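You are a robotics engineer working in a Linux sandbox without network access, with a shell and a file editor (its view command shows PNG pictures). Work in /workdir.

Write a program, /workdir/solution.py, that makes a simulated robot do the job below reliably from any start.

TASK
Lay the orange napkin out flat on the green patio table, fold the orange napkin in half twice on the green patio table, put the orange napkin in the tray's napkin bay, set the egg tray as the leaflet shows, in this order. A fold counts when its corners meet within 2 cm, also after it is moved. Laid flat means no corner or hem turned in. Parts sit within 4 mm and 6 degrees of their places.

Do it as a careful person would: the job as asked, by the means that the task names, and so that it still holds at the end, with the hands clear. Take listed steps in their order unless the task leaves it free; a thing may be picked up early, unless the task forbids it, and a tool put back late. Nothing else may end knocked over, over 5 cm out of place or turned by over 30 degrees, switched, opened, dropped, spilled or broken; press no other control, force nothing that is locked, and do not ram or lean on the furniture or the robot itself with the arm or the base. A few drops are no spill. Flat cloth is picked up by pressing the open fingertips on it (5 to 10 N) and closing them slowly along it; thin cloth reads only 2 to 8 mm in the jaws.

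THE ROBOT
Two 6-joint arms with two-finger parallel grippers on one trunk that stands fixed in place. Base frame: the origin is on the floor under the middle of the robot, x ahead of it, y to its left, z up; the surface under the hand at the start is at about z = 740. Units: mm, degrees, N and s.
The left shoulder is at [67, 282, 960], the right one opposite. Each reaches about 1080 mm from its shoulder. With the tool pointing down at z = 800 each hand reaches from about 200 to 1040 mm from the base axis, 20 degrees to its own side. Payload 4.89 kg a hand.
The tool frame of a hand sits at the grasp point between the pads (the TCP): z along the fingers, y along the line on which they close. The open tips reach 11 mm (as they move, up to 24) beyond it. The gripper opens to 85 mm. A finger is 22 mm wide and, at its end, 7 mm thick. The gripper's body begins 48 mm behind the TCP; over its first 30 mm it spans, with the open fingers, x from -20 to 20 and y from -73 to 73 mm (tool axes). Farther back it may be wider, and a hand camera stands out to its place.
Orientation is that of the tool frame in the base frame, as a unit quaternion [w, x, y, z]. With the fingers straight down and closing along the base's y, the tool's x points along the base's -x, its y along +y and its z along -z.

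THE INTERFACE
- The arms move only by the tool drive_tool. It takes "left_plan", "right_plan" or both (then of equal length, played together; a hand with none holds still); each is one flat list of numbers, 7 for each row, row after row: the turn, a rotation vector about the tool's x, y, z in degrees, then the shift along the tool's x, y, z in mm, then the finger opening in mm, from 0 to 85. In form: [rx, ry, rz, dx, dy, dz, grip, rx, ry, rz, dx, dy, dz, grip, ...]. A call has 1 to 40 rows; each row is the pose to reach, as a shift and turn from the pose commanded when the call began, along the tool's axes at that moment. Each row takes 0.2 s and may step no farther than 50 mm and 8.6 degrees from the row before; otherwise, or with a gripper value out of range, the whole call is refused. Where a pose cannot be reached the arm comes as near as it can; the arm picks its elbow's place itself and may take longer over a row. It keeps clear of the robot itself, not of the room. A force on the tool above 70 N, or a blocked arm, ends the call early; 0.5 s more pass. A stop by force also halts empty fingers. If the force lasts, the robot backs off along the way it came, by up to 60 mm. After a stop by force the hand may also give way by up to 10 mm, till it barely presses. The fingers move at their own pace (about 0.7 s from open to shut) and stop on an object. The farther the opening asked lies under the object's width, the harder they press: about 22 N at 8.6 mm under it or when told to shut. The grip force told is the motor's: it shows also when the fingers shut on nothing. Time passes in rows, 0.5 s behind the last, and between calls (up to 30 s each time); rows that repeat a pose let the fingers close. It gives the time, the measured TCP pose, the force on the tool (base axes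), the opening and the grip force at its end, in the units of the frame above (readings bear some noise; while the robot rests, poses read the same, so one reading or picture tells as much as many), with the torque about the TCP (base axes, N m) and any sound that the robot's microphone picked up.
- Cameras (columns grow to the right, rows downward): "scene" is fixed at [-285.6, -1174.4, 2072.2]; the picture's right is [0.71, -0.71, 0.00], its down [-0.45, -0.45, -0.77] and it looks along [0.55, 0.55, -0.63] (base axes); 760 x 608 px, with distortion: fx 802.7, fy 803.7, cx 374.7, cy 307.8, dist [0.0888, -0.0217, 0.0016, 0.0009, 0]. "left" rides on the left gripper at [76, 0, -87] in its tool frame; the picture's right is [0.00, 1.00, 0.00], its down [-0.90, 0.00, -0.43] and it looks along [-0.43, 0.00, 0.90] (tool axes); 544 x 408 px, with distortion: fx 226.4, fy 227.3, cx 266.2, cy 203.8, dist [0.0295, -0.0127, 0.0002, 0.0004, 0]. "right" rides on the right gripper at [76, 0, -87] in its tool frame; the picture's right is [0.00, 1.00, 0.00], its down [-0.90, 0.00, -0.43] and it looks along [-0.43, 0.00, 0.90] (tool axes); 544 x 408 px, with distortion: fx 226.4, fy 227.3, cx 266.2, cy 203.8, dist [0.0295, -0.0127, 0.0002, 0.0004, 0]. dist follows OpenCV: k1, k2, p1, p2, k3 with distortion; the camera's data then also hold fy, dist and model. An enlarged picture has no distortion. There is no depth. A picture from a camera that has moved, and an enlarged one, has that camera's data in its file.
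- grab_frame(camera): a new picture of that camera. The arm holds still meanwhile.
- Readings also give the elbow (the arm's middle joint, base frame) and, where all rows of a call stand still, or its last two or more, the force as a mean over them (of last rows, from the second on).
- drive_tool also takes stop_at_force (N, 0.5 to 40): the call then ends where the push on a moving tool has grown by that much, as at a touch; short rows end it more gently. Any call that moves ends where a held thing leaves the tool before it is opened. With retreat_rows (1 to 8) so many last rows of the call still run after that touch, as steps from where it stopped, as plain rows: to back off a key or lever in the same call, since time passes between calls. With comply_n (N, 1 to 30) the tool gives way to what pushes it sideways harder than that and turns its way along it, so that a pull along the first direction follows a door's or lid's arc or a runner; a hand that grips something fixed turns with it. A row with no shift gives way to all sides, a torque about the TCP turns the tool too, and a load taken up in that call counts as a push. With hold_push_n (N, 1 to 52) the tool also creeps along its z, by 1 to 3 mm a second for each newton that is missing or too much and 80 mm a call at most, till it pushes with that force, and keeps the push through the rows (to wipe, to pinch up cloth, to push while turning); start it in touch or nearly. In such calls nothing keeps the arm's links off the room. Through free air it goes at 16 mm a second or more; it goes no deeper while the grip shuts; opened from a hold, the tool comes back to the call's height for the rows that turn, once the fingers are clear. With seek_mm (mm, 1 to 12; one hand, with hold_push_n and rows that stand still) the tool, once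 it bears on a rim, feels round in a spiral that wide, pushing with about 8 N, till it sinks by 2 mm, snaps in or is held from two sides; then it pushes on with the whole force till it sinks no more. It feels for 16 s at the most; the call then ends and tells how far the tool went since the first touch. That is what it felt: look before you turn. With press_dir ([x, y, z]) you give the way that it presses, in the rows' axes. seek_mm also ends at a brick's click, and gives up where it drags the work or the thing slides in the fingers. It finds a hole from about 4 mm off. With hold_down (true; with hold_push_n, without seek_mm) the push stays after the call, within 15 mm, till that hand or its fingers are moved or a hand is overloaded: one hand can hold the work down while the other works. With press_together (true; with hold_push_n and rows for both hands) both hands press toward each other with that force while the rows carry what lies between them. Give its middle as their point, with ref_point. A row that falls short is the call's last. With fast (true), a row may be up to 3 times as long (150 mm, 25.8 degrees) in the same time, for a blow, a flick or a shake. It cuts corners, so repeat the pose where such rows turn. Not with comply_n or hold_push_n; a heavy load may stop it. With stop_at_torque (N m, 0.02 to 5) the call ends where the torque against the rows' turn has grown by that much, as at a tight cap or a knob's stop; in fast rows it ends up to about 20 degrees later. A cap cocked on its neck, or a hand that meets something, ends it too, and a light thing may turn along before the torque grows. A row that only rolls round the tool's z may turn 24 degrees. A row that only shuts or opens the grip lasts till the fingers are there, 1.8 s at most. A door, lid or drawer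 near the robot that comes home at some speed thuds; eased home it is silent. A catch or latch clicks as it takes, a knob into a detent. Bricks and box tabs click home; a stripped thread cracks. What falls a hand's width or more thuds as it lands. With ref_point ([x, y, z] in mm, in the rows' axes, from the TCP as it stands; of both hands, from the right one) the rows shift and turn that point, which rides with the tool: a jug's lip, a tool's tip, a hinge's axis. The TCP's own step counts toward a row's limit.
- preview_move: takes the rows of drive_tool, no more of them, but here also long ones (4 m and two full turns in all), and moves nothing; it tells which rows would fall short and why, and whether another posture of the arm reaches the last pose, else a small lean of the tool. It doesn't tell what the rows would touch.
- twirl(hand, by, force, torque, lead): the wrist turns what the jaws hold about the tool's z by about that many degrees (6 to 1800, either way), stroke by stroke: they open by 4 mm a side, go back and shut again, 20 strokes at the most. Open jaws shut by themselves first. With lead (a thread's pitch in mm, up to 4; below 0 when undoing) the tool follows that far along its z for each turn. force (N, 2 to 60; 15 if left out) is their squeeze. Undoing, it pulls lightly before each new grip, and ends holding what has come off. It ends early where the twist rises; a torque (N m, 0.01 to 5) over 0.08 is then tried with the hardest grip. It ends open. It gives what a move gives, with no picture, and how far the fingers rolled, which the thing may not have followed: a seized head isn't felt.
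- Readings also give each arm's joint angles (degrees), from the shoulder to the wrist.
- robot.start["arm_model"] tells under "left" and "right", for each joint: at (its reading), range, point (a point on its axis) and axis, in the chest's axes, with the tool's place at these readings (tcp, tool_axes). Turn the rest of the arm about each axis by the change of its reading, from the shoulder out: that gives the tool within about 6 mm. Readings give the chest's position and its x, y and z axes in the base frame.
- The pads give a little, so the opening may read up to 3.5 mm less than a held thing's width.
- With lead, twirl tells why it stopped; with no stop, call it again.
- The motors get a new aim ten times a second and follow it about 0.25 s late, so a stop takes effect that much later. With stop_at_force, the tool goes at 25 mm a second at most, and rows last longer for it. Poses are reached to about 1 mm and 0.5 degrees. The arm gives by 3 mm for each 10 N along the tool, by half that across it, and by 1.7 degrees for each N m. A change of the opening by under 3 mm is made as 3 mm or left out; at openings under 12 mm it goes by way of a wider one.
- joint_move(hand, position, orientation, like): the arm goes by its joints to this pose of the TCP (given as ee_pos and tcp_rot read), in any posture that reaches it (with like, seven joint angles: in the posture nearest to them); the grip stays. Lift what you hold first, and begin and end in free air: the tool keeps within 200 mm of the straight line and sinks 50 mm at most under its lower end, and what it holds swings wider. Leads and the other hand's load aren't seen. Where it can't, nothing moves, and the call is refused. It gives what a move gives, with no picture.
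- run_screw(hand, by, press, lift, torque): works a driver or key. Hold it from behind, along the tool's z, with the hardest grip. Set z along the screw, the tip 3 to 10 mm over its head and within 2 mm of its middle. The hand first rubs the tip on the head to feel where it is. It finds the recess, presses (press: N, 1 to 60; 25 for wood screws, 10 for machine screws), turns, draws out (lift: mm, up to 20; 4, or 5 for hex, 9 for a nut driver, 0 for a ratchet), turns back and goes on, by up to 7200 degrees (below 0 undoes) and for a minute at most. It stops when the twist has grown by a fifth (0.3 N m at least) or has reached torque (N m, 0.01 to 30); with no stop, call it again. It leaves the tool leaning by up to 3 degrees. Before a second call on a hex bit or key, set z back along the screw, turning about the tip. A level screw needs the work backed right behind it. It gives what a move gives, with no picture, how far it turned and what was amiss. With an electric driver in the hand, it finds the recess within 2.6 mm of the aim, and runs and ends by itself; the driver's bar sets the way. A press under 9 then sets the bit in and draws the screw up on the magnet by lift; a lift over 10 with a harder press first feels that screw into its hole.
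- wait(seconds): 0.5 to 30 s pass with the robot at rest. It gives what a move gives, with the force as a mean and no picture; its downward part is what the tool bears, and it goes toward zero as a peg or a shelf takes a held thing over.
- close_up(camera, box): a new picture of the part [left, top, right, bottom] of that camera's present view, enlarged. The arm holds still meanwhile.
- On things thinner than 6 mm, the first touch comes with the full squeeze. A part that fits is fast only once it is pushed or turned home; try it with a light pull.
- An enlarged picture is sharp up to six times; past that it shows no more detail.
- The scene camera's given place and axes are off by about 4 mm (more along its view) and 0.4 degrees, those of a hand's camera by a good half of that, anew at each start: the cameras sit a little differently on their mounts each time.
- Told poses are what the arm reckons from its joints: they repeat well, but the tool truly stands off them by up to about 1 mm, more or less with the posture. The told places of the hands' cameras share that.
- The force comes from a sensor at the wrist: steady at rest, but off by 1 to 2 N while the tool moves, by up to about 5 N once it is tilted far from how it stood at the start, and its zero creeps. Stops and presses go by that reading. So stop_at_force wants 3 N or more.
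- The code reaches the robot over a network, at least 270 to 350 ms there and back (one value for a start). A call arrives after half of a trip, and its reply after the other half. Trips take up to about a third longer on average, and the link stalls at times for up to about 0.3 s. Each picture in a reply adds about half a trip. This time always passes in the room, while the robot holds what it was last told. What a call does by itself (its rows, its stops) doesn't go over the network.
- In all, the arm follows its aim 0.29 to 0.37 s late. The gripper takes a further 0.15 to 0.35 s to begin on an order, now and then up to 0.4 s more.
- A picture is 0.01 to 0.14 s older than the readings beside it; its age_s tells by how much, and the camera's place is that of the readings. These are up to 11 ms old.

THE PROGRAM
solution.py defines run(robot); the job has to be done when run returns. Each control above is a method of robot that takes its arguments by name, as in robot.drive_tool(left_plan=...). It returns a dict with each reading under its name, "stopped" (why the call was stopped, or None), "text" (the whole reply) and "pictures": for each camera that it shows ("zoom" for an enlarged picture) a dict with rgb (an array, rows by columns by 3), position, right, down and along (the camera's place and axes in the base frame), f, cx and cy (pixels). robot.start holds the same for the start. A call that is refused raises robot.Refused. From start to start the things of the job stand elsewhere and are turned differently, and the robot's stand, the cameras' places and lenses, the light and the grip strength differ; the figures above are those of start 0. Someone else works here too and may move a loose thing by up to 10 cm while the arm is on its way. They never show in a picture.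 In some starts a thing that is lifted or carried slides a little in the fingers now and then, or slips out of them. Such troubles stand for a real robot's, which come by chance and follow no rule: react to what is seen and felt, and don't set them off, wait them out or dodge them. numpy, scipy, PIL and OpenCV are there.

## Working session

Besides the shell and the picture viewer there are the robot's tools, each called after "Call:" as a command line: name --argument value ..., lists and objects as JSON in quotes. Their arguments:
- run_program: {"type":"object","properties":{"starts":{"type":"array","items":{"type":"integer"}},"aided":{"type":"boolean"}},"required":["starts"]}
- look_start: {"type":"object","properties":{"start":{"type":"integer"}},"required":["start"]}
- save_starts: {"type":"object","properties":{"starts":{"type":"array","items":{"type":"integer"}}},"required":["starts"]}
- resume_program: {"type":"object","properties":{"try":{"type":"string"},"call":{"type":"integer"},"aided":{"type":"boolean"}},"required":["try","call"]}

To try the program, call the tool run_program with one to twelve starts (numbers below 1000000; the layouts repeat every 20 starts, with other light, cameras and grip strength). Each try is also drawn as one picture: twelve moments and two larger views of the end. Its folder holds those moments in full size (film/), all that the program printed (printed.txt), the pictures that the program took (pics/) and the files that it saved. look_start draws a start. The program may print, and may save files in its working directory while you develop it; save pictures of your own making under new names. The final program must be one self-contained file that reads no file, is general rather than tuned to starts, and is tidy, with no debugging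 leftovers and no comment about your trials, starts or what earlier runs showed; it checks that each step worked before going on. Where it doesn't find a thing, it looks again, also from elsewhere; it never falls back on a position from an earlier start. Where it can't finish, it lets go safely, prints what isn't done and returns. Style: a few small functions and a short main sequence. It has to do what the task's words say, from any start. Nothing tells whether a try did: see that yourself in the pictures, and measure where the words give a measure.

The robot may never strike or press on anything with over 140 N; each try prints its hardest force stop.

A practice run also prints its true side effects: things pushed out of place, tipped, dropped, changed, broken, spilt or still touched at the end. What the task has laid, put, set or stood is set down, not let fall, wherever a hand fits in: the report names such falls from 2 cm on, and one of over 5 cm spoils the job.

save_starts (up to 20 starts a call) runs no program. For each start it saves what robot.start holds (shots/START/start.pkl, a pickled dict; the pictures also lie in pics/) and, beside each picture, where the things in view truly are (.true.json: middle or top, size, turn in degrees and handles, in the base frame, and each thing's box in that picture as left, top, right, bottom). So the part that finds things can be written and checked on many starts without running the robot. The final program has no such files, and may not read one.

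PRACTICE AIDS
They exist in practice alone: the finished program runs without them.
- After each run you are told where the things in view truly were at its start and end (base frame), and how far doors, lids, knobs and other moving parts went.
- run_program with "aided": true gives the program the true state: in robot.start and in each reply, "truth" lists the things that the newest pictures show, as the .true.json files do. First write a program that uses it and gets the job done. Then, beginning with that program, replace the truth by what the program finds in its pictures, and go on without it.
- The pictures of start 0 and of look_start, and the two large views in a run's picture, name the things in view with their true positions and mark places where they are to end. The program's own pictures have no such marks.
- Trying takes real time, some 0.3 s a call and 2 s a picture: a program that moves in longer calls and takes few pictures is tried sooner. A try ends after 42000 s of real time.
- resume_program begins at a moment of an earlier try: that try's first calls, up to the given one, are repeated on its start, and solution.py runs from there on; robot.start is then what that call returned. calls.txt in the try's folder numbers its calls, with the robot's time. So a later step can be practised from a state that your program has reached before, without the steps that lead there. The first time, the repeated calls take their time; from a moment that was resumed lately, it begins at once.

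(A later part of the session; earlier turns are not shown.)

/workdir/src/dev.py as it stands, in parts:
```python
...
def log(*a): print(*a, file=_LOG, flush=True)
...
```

```bash
cd /workdir; cat > lg.py <<'E'
#!/usr/bin/env python
"""lg.py run from to : compact log"""
import sys,re
run,a,b=sys.argv[1],int(sys.argv[2]),int(sys.argv[3]); n=0; skip=sys.argv[4] if len(sys.argv)>4 else None
for l in open(f'/workdir/runs/{run}/log.txt'):
    m=re.match(r'#(\d+)',l)
    if m: n=int(m[1])
    if a<=n<=b and not (skip and re.search(skip,l)):
        l=re.sub(r'[LR]\[4(29|30|31)\.\d, -?4(79|80|81)\.\d, 10(5[789]|6[01])\.\d\] F\S+ \S+ \S+ w\S+ g\S+','',l)
        l=re.sub(r' r=\d+','',l).replace(', ',',').replace('stopped in row ','row').replace(' (left hand)','').replace(' (right hand)','')
        print(re.sub(r' +',' ',l).rstrip()[:210])
E
chmod +x lg.py; ./lg.py 016_start18 96 103 'guess|close_up'; echo; ./lg.py 016_start18 183 240 'guess|close_up|withdraw|bring'; echo;  ./lg.py 016_start19 20 107 'guess|close_up|bring' | cut -c1-170
```

```text
#96 bring t=210.5 L[428.6,479.5,1059.8] F[0.0,-0.5,0.0] w85.3 g0.1 R[479.5,-229.4,889.8] F[0.0,-0.2,0.4] w83.5 g0.0
 TRUE ('boiled egg',[440,-297,768],0,-179.0)
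#98 pick t=213.3 R[439.7,-296.2,826.0] F[-0.2,-0.1,0.3] w61.5 g0.1 heard: thud
#99 pick t=216.1 R[440.0,-296.0,781.3] F[-0.2,0.2,0.7] w61.5 g0.1
#100 pick t=217.8 R[439.9,-296.0,781.3] F[-0.1,-0.1,0.6] w33.6 g0.0
#101 withdraw t=219.6 R[440.0,-296.0,781.3] F[-0.1,0.2,0.5] w61.5 g0.1
#102 withdraw t=221.6 R[439.7,-295.9,890.1] F[0.6,-0.7,0.4] w61.5 g0.1
#103 bring t=223.0 R[479.8,-231.0,890.2] F[0.0,-0.3,-0.3] w85.3 g0.1

 TRUE ('boiled egg',[430,27,768],2,-105.0)
#184 pick t=418.7 L[429.7,28.1,826.4] F[-0.4,-0.3,0.7] w59.7 g0.0
#185 pick t=421.7 L[429.8,27.3,781.7] F[-0.5,-0.2,0.5] w59.7 g0.1
#186 pick t=423.3 L[429.8,27.3,781.5] F[-0.5,-0.5,1.1] w42.9 g22.8
#187 carry t=427.4 L[466.0,338.4,835.3] F[-0.7,-0.1,-0.3] w42.9 g22.0
#188 lower t=430.0 L[466.1,338.5,821.6] F[-0.4,0.0,0.4] w42.9 g21.9 STOP row8: touch
 lower egg 5.2 [0.2,-0.1]
 TRUE ('egg cup',[467,339,768],0,-34.0) ('boiled egg',[467,339,808],2,-106.0)
 placed egg [465.9,338.4,778.2] [0.0,-0.2,3.2] 1.0
 hole middle [459.3,407.8,747.1] [-77.9,-1.3] 0.9
 TRUE ('honey pot',[651,-404,762],0,31.0)
#197 pick t=447.0 R[649.9,-403.9,826.7] F[0.1,0.1,0.4] w62.1 g0.0
#198 pick t=449.8 R[651.0,-402.9,782.9] F[-0.2,-0.1,-0.2] w62.1 g0.1
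#199 pick t=451.6 R[650.8,-402.9,782.3] F[0.0,0.4,-0.1] w43.5 g21.9
#200 carry t=457.2 R[458.6,29.5,800.0] F[-0.5,-0.2,-0.5] w43.5 g21.9
#201 lower t=460.2 R[458.9,28.6,782.1] F[-0.8,0.4,0.2] w43.5 g21.4 STOP row9: touch
 TRUE ('honey pot',[460,28,762],0,31.0)
#206 pick t=471.5 L[458.5,27.0,826.8] F[-0.6,-0.2,0.4] w62.3 g0.0
#207 pick t=474.3 L[459.1,28.6,783.2] F[-0.7,-0.4,0.6] w62.3 g0.0
#208 pick t=475.9 L[459.1,28.6,783.3] F[-0.5,-0.2,0.6] w43.5 g21.4
#209 carry t=481.2 L[460.8,407.6,804.5] F[-0.2,0.1,0.2] w43.5 g21.3
#210 lower t=484.0 L[459.5,408.0,789.1] F[-0.1,0.2,0.6] w43.5 g21.5 STOP row8: touch
 lower honey 0.9 [0.2,0.2]
 TRUE ('honey pot',[459,409,768],0,121.0)
 placed honey [458.7,408.6,746.7] [-0.7,0.8,0.7] 1.0
 TRUE ('honey pot',[459,409,768],0,121.0)
 placed honey [458.9,408.5,746.4] [-0.5,0.7,0.4] 1.0
 TRUE ('honey pot lid',[531,-272,756],0,28.0)
#219 pick t=497.2 R[530.1,-271.4,828.9] F[0.1,-0.2,-0.1] w32.8 g0.0
#220 pick t=500.2 R[530.6,-271.5,783.7] F[0.0,0.1,0.4] w32.8 g0.1
#221 pick t=502.0 R[530.5,-271.5,783.7] F[-0.4,0.5,0.4] w15.7 g21.1
#222 carry t=506.3 R[457.0,28.7,802.0] F[-0.2,-0.5,-0.4] w15.7 g20.8
#223 lower t=509.3 R[458.3,28.6,783.6] F[-0.2,0.4,-0.1] w15.7 g21.5 STOP row9: touch
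 TRUE ('honey pot lid',[459,28,756],0,28.0)
#228 pick t=520.6 L[458.2,27.3,828.7] F[-0.1,0.2,0.8] w33.1 g0.1
#229 pick t=523.6 L[458.4,28.5,783.7] F[-0.5,-0.2,0.4] w33.1 g0.0
#230 pick t=525.1 L[458.3,28.5,783.7] F[-0.5,-0.2,0.3] w15.7 g24.0
#231 carry t=530.1 L[460.3,408.9,842.9] F[-0.5,-0.2,0.2] w15.7 g24.1
#232 lower t=533.1 L[459.1,408.6,826.7] F[-0.3,-0.4,0.9] w15.7 g24.6 STOP row8: touch
 lower lid 0.1 [0.2,0.1]
 TRUE ('honey pot',[459,409,768],0,121.0) ('honey pot lid',[459,409,799],0,117.0)
 placed lid [458.6,408.6,782.3] [-0.2,0.1,-0.7] 1.0
 hole front left [403.2,447.9,746.9] [-134.2,40.1] 0.8777777777777778
 TRUE ('salt pot',[429,-227,767],0,-73.0)
Traceback (most recent call last):
 File "solution.py",line 1129,in run
 set_tray(arms,site)
 ~~~~~~~~^^^^^^^^^^^
 File "solution.py",line 1075,in set_tray
 holes[hole] = set_part(arms,site,name,hole,rise,yaw,holes.get(hole))
 ~~~~~~~~^^^^^^^^^^^^^^^^^^^^^^^^^^^^^^^^^^^^^^^^^^^^^^^^^^^^
 File "solution.py",line 1057,in set_part
 thing,point = fetch(arms,site,name),at(xy,foot + kind.grip)
 ~~~~~^^^^^^^^^^^^^^^^^^
 File "solution.py",line 1009,in fetch
 hand,thing = find_part(arms,site,name)
 ~~~~~~~~~^^^^^^^^^^^^^^^^^^
 File "solution.py",line 908,in find_part
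 if examine(arms,site,hand,thing) is None:
 ~~~~~~~^^^^^^^^^^^^^^^^^^^^^^^^^
 File "solution.py",line 889,in examine
 if identify(view,thing,floor_under(site,before)):
 ~~~~~~~~^^^^^^^^^^^^^^^^^^^^^^^^^^^^^^^^^^^^^^^^
 File "solution.py",line 855,in identify
 values,share = fit(view,lambda v: KINDS[name].body(v[:2],v[2],tilt,v[3]),start,(4,2,1.2))
 ~~~^^^^^^^^^^^^^^^^^^^^^^^^^^^^^^^^^^^^^^^^^^^^^^^^^^^^^^^^^^^^^^^^^^^^^^^^^^^^^^^
 File "solution.py",line 323,in fit
 edges = edges_near(view,image,body(values),span * scale)
 File "solution.py",line 310,in edges_near
 lines = spots[:,None] + offsets * normals[np.searchsorted(run,places,"right") - 1,None]
 ~~~~~~~^^^^^^^^^^^^^^^^^^^^^^^^^^^^^^^^^^^^^^^^^^^^^^^^^
IndexError: index 1 is out of bounds for axis 0 with size 1


#20 pick t=45.2 R[605.6,-223.9,784.0] F[0.5,0.2,0.2] w48.4 g0.0
#21 pick t=47.0 R[605.7,-223.9,784.0] F[0.2,0.0,0.3] w29.5 g17.2
#22 carry t=51.7 R[564.0,-395.6,801.0] F[0.3,0.1,-0.7] w29.5 g17.3
#23 lower t=54.5 R[564.9,-394.1,783.9] F[0.2,0.2,-0.4] w29.5 g18.1 STOP row8: touch
#24 withdraw t=56.3 R[564.9,-394.1,783.9] F[-0.1,0.2,-0.2] w45.5 g0.1
#25 withdraw t=58.4 R[564.2,-393.8,890.5] F[0.6,0.0,-0.8] w45.5 g0.1
 TRUE ('egg cup',[470,-184,762],0,-168.0)
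#28 pick t=63.9 R[470.6,-183.4,835.2] F[0.1,0.1,0.0] w64.1 g0.0
#29 pick t=66.7 R[470.4,-183.5,790.4] F[0.0,0.2,-0.2] w64.1 g0.2
#30 pick t=68.5 R[470.3,-183.5,790.5] F[0.0,0.2,0.2] w44.8 g17.4
#31 carry t=72.8 R[466.4,-450.4,809.0] F[0.5,0.1,-0.8] w44.8 g16.6
#32 lower t=75.9 R[466.3,-450.2,790.4] F[0.6,-0.1,-0.1] w44.8 g16.9 STOP row9: touch
#33 withdraw t=77.6 R[466.3,-450.2,790.4] F[0.3,0.0,0.1] w62.5 g0.0
#34 withdraw t=79.4 R[466.2,-449.9,890.3] F[0.2,0.3,-0.8] w62.5 g0.0
 TRUE ('boiled egg',[697,-178,768],0,21.0)
#37 pick t=85.0 R[697.3,-177.1,826.7] F[-0.1,0.0,-0.4] w61.2 g0.0 heard: thud
#38 pick t=88.0 R[698.3,-176.4,781.6] F[0.4,0.2,0.3] w61.6 g0.1
#39 pick t=89.7 R[698.3,-176.4,781.7] F[0.5,0.2,0.4] w48.4 g20.5
#40 withdraw t=91.3 R[698.3,-176.5,781.7] F[0.2,0.2,0.2] w61.2 g0.0
#41 withdraw t=93.3 R[698.0,-176.3,889.7] F[0.1,0.4,-0.4] w61.2 g0.1
 TRUE ('boiled egg',[695,-171,760],105,133.0)
#48 pick t=109.0 R[691.8,-170.7,824.3] F[0.2,0.1,0.0] w61.2 g0.1
#49 pick t=112.0 R[691.9,-169.8,778.5] F[0.2,-0.2,-0.2] w61.2 g0.0
#50 pick t=113.7 R[691.8,-169.8,778.5] F[0.0,-0.2,0.1] w42.8 g17.6
#51 carry t=118.3 R[677.1,-464.7,796.5] F[0.0,-0.1,-0.5] w42.8 g17.4
#52 lower t=121.1 R[675.9,-465.1,778.4] F[0.6,0.1,0.7] w42.8 g17.6
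#53 withdraw t=122.9 R[676.1,-465.0,777.2] F[0.2,0.3,0.0] w59.6 g0.1
#54 withdraw t=124.9 R[676.0,-464.6,890.7] F[0.1,0.0,-0.8] w59.6 g0.0
cal {'left': array([-2.28056853,-0.07409578, 0. ]),'right': array([2.8515227 ,1.42735736,0. ])}
 hole left [515.2,377.3,746.5] [-72.0,72.5] 0.7555555555555555
 TRUE ('egg cup',[601,-314,762],0,21.0)
#63 pick t=140.2 R[602.0,-314.2,835.8] F[0.0,-0.2,0.1] w64.4 g0.1
#64 pick t=143.1 R[601.3,-313.2,791.2] F[0.3,0.1,0.1] w64.4 g0.1
#65 pick t=144.9 R[601.2,-313.1,791.1] F[0.4,0.3,-0.2] w45.5 g17.5
#66 carry t=148.9 R[480.3,-114.9,809.8] F[0.2,0.0,-0.9] w45.5 g18.1
#67 lower t=152.0 R[480.0,-115.1,791.2] F[0.2,-0.4,0.0] w45.5 g17.8 STOP row9: touch
#68 withdraw t=153.6 R[480.0,-115.1,791.2] F[0.0,-0.4,0.0] w61.9 g0.1
#69 withdraw t=155.4 R[480.4,-114.7,890.3] F[0.0,-0.3,-0.2] w61.9 g0.1
 TRUE ('egg cup',[480,-115,762],0,6.0)
#72 pick t=164.0 L[479.8,-116.3,836.2] F[-0.4,-0.1,0.5] w64.4 g0.2
#73 pick t=167.0 L[478.3,-115.1,791.1] F[-0.9,-0.1,0.3] w64.4 g0.1
#74 pick t=168.6 L[478.3,-115.2,791.2] F[-0.7,-0.3,0.6] w45.5 g18.1
#75 carry t=174.3 L[514.4,377.5,813.7] F[-0.1,-0.6,-0.1] w45.5 g18.0
#76 lower t=176.2 L[516.1,376.8,807.7] F[-0.3,-0.2,0.3] w45.5 g18.3 STOP row5: touch
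 lower cup 10.8 [0.9,-0.5]
#77 set_part t=182.7 L[509.7,376.4,799.8] F[0.5,-0.2,0.6] w45.5 g18.1 STOP row3: it sank and bears again,or is held from two sides the left tool went since the first touc
#78 withdraw t=184.3 L[509.7,376.4,799.8] F[0.5,-0.2,0.5] w57.6 g0.0
#79 withdraw t=186.2 L[509.7,376.5,890.2] F[-0.4,0.0,0.0] w57.6 g0.1
 TRUE ('egg cup',[514,376,773],18,8.0)
 placed cup [513.4,376.7,729.7] [-1.8,-0.5,-16.3] 0.37777777777777777
 TRUE ('egg cup',[514,376,773],18,8.0)
 hole left [513.0,374.1,737.7] [-73.1,67.9] 0.4111111111111111
#85 find_tray grab_frame [[576,34,741],[526,-36,741],[689,-49,741],[653,80,749]] 0.2 811.0
#86 find_tray t=195.9 L[517.8,309.9,1002.2] F[0.1,-0.1,-0.2] w85.1 g0.0
#87 find_tray grab_frame [[576,34,741],[526,-36,741],[689,-49,741],[653,80,749]] 0.2 811.0
 TRUE ('egg cup',[514,376,773],18,8.0)
 hole left [509.8,381.3,756.1] [-77.4,72.3] 0.4444444444444444
#91 find_tray grab_frame [[576,34,741],[526,-36,741],[689,-49,741],[653,80,749]] 0.2 811.0
#92 find_tray t=204.9 L[517.6,309.4,1001.7] F[0.3,-0.3,0.4] w85.1 g0.0
#93 find_tray grab_frame [[576,34,741],[526,-36,741],[689,-49,741],[653,80,749]] 0.2 811.0
 TRUE ('egg cup',[514,376,773],18,8.0)
 hole left [518.2,376.1,755.8] [-69.2,68.6] 0.43333333333333335
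#97 find_tray grab_frame [[576,34,741],[526,-36,741],[689,-49,741],[653,80,749]] 0.2 811.0
#98 find_tray t=213.8 L[518.6,309.3,1002.0] F[0.3,-0.4,0.3] w85.1 g0.1
#99 find_tray grab_frame [[576,34,741],[526,-36,741],[689,-49,741],[653,80,749]] 0.2 811.0
 TRUE ('egg cup',[514,376,773],18,8.0)
 hole left [512.3,380.9,758.9] [-75.7,72.6] 0.34444444444444444
#103 find_tray grab_frame [[576,34,741],[526,-36,741],[689,-49,741],[653,80,749]] 0.2 811.0
#104 find_tray t=222.5 L[517.3,309.3,1001.5] F[0.2,-0.1,0.4] w85.1 g0.0
#105 find_tray grab_frame [[576,34,741],[526,-36,741],[689,-49,741],[653,80,749]] 0.2 811.0
END [('egg cup',[-122,-758,762],0),('boiled egg',[88,-769,760],105),('egg cup',[-74,68,773],18),('boiled egg',[166,-833,768],0),('salt pot',[-64,-623,767],0),('pepper pot
```

```bash
cd /workdir; ls; ls src runs; cat src/a_base.py
```

```text
__pycache__
e1.py
e10.py
e11.py
e2.py
e3.py
e4.py
e5.py
e6.py
e7.py
e8.py
e9.py
fake.py
kin.py
lg.py
lib0.py
m.py
mk.sh
pics
runs
shots
solution.py
src
start0
t1.py
t2.py
t3.py
t4.py
t5.py
t6.py
t7.py
v
vw.py
xlib.py
xlib2.py
runs:
002_start0
003_start0
004_start2
004_start3
004_start5
004_start7
005_start0
005_start13
005_start6
006_start0
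006_start10
006_start11
006_start13
006_start19
006_start6
007_start0
007_start10
007_start11
007_start13
007_start19
007_start6
008_start19
009_start10
010_start19
011_start19
012_start19
013_start19
014_start19
015_start19
016_start0
016_start1
016_start10
016_start11
016_start12
016_start13
016_start16
016_start18
016_start19
016_start2
016_start6
016_start7

src:
a_base.py
b_site.py
c_cloth.py
d_fold.py
dev.py
e_parts.py
"""Lay the napkin flat, fold it twice, put it in the tray's bay and set the egg tray."""
import itertools
import math

import cv2
import numpy as np
from scipy.optimize import least_squares
from scipy.spatial.transform import Rotation

LEFT, RIGHT = "left", "right"
HANDS = (LEFT, RIGHT)
SIDE = {LEFT: 1, RIGHT: -1}
OTHER = {LEFT: RIGHT, RIGHT: LEFT}
TABLE_Z = 740.0
OPEN = 85.0
UP = np.array([0.0, 0.0, 1.0])
EDGE_SAMPLES = 90


class Unfinished(Exception):
    """A step of the job could not be done."""


# ---------------------------------------------------------------- geometry

def unit(v):
    return np.asarray(v, float) / max(np.linalg.norm(v), 1e-9)


def heading(v):
    return math.degrees(math.atan2(v[1], v[0]))


def direction(degrees):
    return np.array([math.cos(math.radians(degrees)), math.sin(math.radians(degrees))])


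def across(v):
    return np.array([-v[1], v[0]])


def at(xy, z):
    return np.array([xy[0], xy[1], z], float)


def dist(a, b):
    return float(np.linalg.norm(np.asarray(a, float)[:2] - np.asarray(b, float)[:2]))


def tool(yaw=0.0, lean=0.0, toward=0.0):
    """Fingers down, then leaning their tips toward a heading. At yaw 0 they close along y, with the camera behind."""
    tilt = Rotation.from_rotvec(at(lean * direction(toward - 90), 0), degrees=True)
    return tilt * Rotation.from_euler("z", yaw, degrees=True) * Rotation.from_quat([0, 1, 0, 0])


def leaning(yaw, lean):
    """The same, with the lean as a level vector in degrees."""
    return tool(yaw, float(np.linalg.norm(lean)), heading(lean))


def wrapped(degrees):
    return (degrees + 180) % 360 - 180


def closing_yaw(line, near):
    """The yaw nearest to `near` at which the fingers close along `line`."""
    return (heading(line) - near) % 180 - 90 + near


def tip_length(opening):
    """How far the fingertips stand beyond the TCP."""
    return math.sqrt(57.15 ** 2 - (opening / 2 - 5.5) ** 2) - 32.5


def by_tip(tip, rotation, grip=None, opening=0.0):
    """The pose that brings the fingertips to a point."""
    return tip - tip_length(opening) * rotation.apply(UP), rotation, grip


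def arm_base(hand):
    return np.array([60.0, 420.0 * SIDE[hand], 960.0])


def spare_reach(hand, position, rotation=None):
    """By how many mm the arm could stretch beyond this pose."""
    fingers = -UP if rotation is None else rotation.apply(UP)
    wrist = np.asarray(position, float) - 242 * fingers - arm_base(hand)
    radius = max(np.linalg.norm(wrist[:2]), 140.0)
    out = at(direction(heading(wrist) + SIDE[hand] * math.degrees(math.asin(130 / radius))), 0)
    forward = unit(np.cross(np.cross(out, UP), fingers))
    return 812 - math.hypot((wrist - 100 * forward) @ out, (wrist - 100 * forward)[2])


# ---------------------------------------------------------------- motion

class Arms:
    """Moves the hands through poses in the base frame and keeps the newest readings."""

    def __init__(self, robot):
        self.robot = robot
        self.reading = robot.start
        self.grip = {h: 0.0 if self.reading[h + "_grasp_force"] > 3 else min(OPEN, self.width(h)) for h in HANDS}
        self.mount = {h: mount_of(robot.start, h) for h in HANDS}
        self.mount_error = {h: np.zeros(3) for h in HANDS}
        self.green = {h: table_colour(robot.start["pictures"][h]["rgb"]) for h in HANDS}

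    def position(self, hand):
        return np.array(self.reading[hand + "_ee_pos"], float)

    def rotation(self, hand):
        return Rotation.from_quat(np.roll(self.reading[hand + "_tcp_rot"], -1))

    def width(self, hand):
        return self.reading[hand + "_width"]

    def holds(self, hand):
        return self.grip[hand] < self.width(hand) - 0.6

    def force(self, hand):
        return np.array(self.reading[hand + "_contact_force"], float)

    def move(self, *stops, step=45.0, rest=0, **options):
        """Go through stops {hand: (position, rotation, grip)}, None keeping a value. Tells why it stopped early."""
        hands = [h for h in HANDS if any(h in stop for stop in stops)]
        now = {h: (self.position(h), self.rotation(h), self.grip[h]) for h in hands}
        rows = {h: [] for h in hands}
        for stop in stops:
            aim = {h: [old if new is None else new for new, old in zip(stop.get(h, now[h]), now[h])] for h in hands}
            turn = {h: self._turn(now[h][1], aim[h][1]) for h in hands}
            count = math.ceil(max(max(np.linalg.norm(aim[h][0] - now[h][0]) / step, turn[h][1] / 7.5, 1) for h in hands))
            for h, k in itertools.product(hands, range(1, count + 1)):
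                a = k / count
                rows[h].append((now[h][0] + a * (aim[h][0] - now[h][0]), turn[h][0](a), now[h][2] + a * (aim[h][2] - now[h][2])))
            now = aim
        return self.play({h: r + r[-1:] * rest for h, r in rows.items()}, **options)

    @staticmethod
    def _turn(start, end):
        """A blend of two orientations whose yaw never passes the wrist's end stop, and its length in degrees."""
        def split(rotation):
            lean = Rotation.align_vectors([rotation.apply(UP)], [-UP])[0]
            return np.array([*lean.as_rotvec(degrees=True)[:2], heading(-(lean.inv() * rotation).apply([1, 0, 0]))])
        a, b = split(start), split(end)

        def blend(t):
            x, y, yaw = a + t * (b - a)
            return Rotation.from_rotvec([x, y, 0], degrees=True) * tool(yaw)
        steps = [(blend(t / 8).inv() * blend((t + 1) / 8)).magnitude() for t in range(8)]
        return blend, math.degrees(8 * max(steps))

    def play(self, rows, **options):
        """Drive the rows {hand: [(position, rotation, grip), ...]} as they are."""
        for first in range(0, len(next(iter(rows.values()))), 40):
            plans = {}
            for hand, poses in rows.items():
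                origin, back = self.position(hand), self.rotation(hand).inv()
                if first and np.linalg.norm(poses[first - 1][0] - origin) > 4:
                    return "fell short"
                plans[hand + "_plan"] = [float(v) for p, r, g in poses[first:first + 40]
                                         for v in (*(back * r).as_rotvec(degrees=True), *back.apply(p - origin), np.clip(g, 0, OPEN))]
            self.reading = self.robot.drive_tool(**plans, **options)
            for hand in rows:
                self.grip[hand] = plans[hand + "_plan"][-1]
            if self.reading["stopped"]:
                return self.reading["stopped"]
        return None

    def go(self, hand, position=None, rotation=None, grip=None, **options):
        return self.move({hand: (position, rotation, grip)}, **options)

    def bring(self, hand, pose):
        """Move one hand to a pose while the other makes way."""
        return self.move({hand: pose, OTHER[hand]: park_pose(OTHER[hand])})

    def picture(self, hand, points=None):
        """A picture from a hand's camera, enlarged round the points if any are given."""
        rotation = self.rotation(hand)
        if points is None:
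            view = self.robot.grab_frame(camera=hand)["pictures"][hand]
        else:
            size = np.array(self.mount[hand]["rgb"].shape[1::-1])
            pixels = project(self.mount[hand], rotation.inv().apply(points - self.position(hand)))
            low, high = np.clip(pixels.min(0), 0, size - 20), np.clip(pixels.max(0), 20, size)
            view = self.robot.close_up(camera=hand, box=[int(v) for v in (*low, *np.maximum(high, low + 20))])["pictures"]["zoom"]
        return {**view, "position": view["position"] - rotation.apply(self.mount_error[hand]), "green": self.green[hand]}


# ---------------------------------------------------------------- pictures

def mount_of(reading, hand):
    """A hand camera's data in the frame of its tool."""
    view = reading["pictures"][hand]
    back = Rotation.from_quat(np.roll(reading[hand + "_tcp_rot"], -1)).inv()
    axes = {key: back.apply(np.array(view[key])) for key in ("right", "down", "along")}
    return {**view, **axes, "position": back.apply(view["position"] - np.array(reading[hand + "_ee_pos"]))}


def project(view, points):
    """The pixels at which points of the base frame show."""
    offset = np.asarray(points, float) - view["position"]
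    depth = np.maximum(offset @ view["along"], 1.0)
    x, y = np.clip(offset @ view["right"] / depth, -1.7, 1.7), np.clip(offset @ view["down"] / depth, -1.7, 1.7)
    if view.get("dist") is not None:
        k1, k2, p1, p2, k3 = view["dist"]
        r = x * x + y * y
        gain = 1 + r * (k1 + r * (k2 + r * k3))
        x, y = x * gain + 2 * p1 * x * y + p2 * (r + 2 * x * x), y * gain + p1 * (r + 2 * y * y) + 2 * p2 * x * y
    return np.stack([view["f"] * x + view["cx"], view.get("fy", view["f"]) * y + view["cy"]], -1)


def shades(rgb):
    """Red over green, blue over green and green itself, as logarithms."""
    red, green, blue = np.moveaxis(np.log(cv2.GaussianBlur(rgb.astype(np.float32), (0, 0), 0.7) + 4), -1, 0)
    return np.dstack([red - green, blue - green, green])


def table_colour(rgb):
    """The shades of the green table in a picture, which take in the camera's colour cast."""
    pixels = shades(rgb).reshape(-1, 3)
    return np.median(pixels[(pixels[:, 0] < -0.07) & (pixels[:, 1] < 0.05) & (pixels[:, 2] > 3.8)], axis=0)


class Map:
    """A picture laid onto a level plane, rows along x and columns along y, its shades measured from the table's."""

    def __init__(self, view, low, high, z=TABLE_Z, cell=1.0):
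        self.low, self.cell = np.array(low[:2], float), cell
        self.xy = np.stack(np.meshgrid(*(np.arange(low[i], high[i], cell) for i in (0, 1)), indexing="ij"), -1)
        pixels = project(view, np.dstack([self.xy, np.full(self.xy.shape[:2], z)])).astype(np.float32)
        self.seen = ((pixels > 1) & (pixels < np.array(view["rgb"].shape[1::-1]) - 2)).all(-1)
        self.red, self.blue, self.light = np.moveaxis(cv2.remap(shades(view["rgb"]), pixels, None, cv2.INTER_LINEAR) - view["green"], -1, 0)
        self.table = self.seen & (np.hypot(self.red, self.blue) < 0.12)
        if self.table.mean() > 0.1:
            self.light -= np.median(self.light[self.table])

    def outline(self, mask):
        contours = cv2.findContours(mask.astype(np.uint8), cv2.RETR_EXTERNAL, cv2.CHAIN_APPROX_NONE)[0]
        return self.low + self.cell * max(contours, key=cv2.contourArea)[:, 0, ::-1]

    def filled(self, outline):
        cells = np.round(16 * (outline - self.low)[:, ::-1] / self.cell).astype(np.int32)
        return cv2.fillPoly(np.zeros(self.seen.shape, np.uint8), [cells], 1, shift=4) > 0

    def blobs(self, mask, least):
        """The outlines of the mask's pieces that cover at least so many square millimetres."""
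        contours = cv2.findContours((mask & self.seen).astype(np.uint8), cv2.RETR_EXTERNAL, cv2.CHAIN_APPROX_NONE)[0]
        return [self.low + self.cell * c[::-1, 0, ::-1] for c in contours if cv2.contourArea(c) * self.cell ** 2 > least]


def area(outline):
    return cv2.contourArea(outline.astype(np.float32))


def box_of(outline):
    """The middle of the smallest rectangle round an outline, its short and long side, and the long side's heading."""
    middle, (first, second), turn = cv2.minAreaRect(outline.astype(np.float32))
    return np.array(middle), min(first, second), max(first, second), turn + (90 if second > first else 0)


def morph(mask, operation, size):
    disc = cv2.getStructuringElement(cv2.MORPH_ELLIPSE, (size, size))
    return cv2.morphologyEx(mask.astype(np.uint8), operation, disc) > 0


def best_blob(mask, weight):
    """The connected piece of the mask that gathers the most weight, or None."""
    count, labels = cv2.connectedComponents(mask.astype(np.uint8))
    sums = np.bincount(labels.ravel(), (weight * mask).ravel(), count)
    return labels == sums.argmax() if sums.max() > 0 else None


def look_pose(arms, hand, target, height, yaw=0.0):
    """A pose in reach from which the camera has the target in the part of its view that the fingers leave free."""
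    mount = arms.mount[hand]
    free = unit(mount["along"] - 0.3 * mount["down"])
    upright = tool(yaw, math.degrees(math.atan2(free[0], free[2])), yaw)
    for pull in range(0, 400, 20):
        eye = at(target[:2] + pull * unit(arm_base(hand)[:2] - target[:2]), target[2] + height)
        rotation = Rotation.align_vectors([unit(target - eye)], [upright.apply(free)])[0] * upright
        position = eye - rotation.apply(mount["position"])
        if spare_reach(hand, position, rotation) > 20:
            break
    return position, rotation, OPEN


def park_pose(hand):
    return np.array([430.0, 480.0 * SIDE[hand], 1060.0]), tool(), OPEN


def box_points(low, high, z=TABLE_Z):
    return np.array([[x, y, z] for x in (low[0], high[0]) for y in (low[1], high[1])])


def hull_of(view, points):
    """The corners of a convex body's outline in a picture, with the outward normals and lengths of its sides."""
    pixels = project(view, points)
    corners = pixels[cv2.convexHull(pixels.astype(np.float32), returnPoints=False)[:, 0]]
    sides = np.roll(corners, -1, 0) - corners
    lengths = np.linalg.norm(sides, axis=1)
    return corners, sides[:, ::-1] * [1, -1] / np.maximum(lengths, 1e-9)[:, None], lengths


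def edges_near(view, image, points, span):
    """The sharpest changes of colour within a span of pixels of a convex body's outline, all round it."""
    corners, normals, lengths = hull_of(view, points)
    run = np.r_[0, lengths.cumsum()]
    places = np.linspace(0, run[-1], EDGE_SAMPLES, endpoint=False)
    spots = np.stack([np.interp(places, run, np.r_[c, c[0]]) for c in corners.T], -1)
    offsets = np.arange(-span - 1, span + 1.01, 0.25)[:, None]
    lines = spots[:, None] + offsets * normals[np.searchsorted(run, places, "right") - 1, None]
    colours = cv2.remap(image, lines.astype(np.float32), None, cv2.INTER_CUBIC, borderMode=cv2.BORDER_REPLICATE)
    steps = np.linalg.norm(colours[:, 8:] - colours[:, :-8], axis=2)
    best = steps.argmax(1)
    return lines[np.arange(len(lines)), best + 4][(steps.max(1) > 5) & (best > 0) & (best < steps.shape[1] - 1)]


def fit(view, body, start, spans):
    """The values for which body(values) has its outline on the picture's edges, and the share of the outline that has."""
    image = cv2.GaussianBlur(view["rgb"].astype(np.float32), (0, 0), 1.2)
    values = np.array(start, float)
    scale = view["f"] / np.linalg.norm(body(values).mean(0) - view["position"])
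    for span in spans:
        edges = edges_near(view, image, body(values), span * scale)

        def misses(trial):
            corners, normals, _ = hull_of(view, body(trial))
            return np.r_[((edges[:, None] - corners) * normals).sum(-1).max(1) / scale, 0.05 * (trial - start)]
        result = least_squares(misses, values, loss="cauchy", f_scale=0.2 * span, max_nfev=12)
        values = result.x
    return values, np.sum(np.abs(result.fun[:len(edges)]) < 0.4 * spans[-1]) / EDGE_SAMPLES
```

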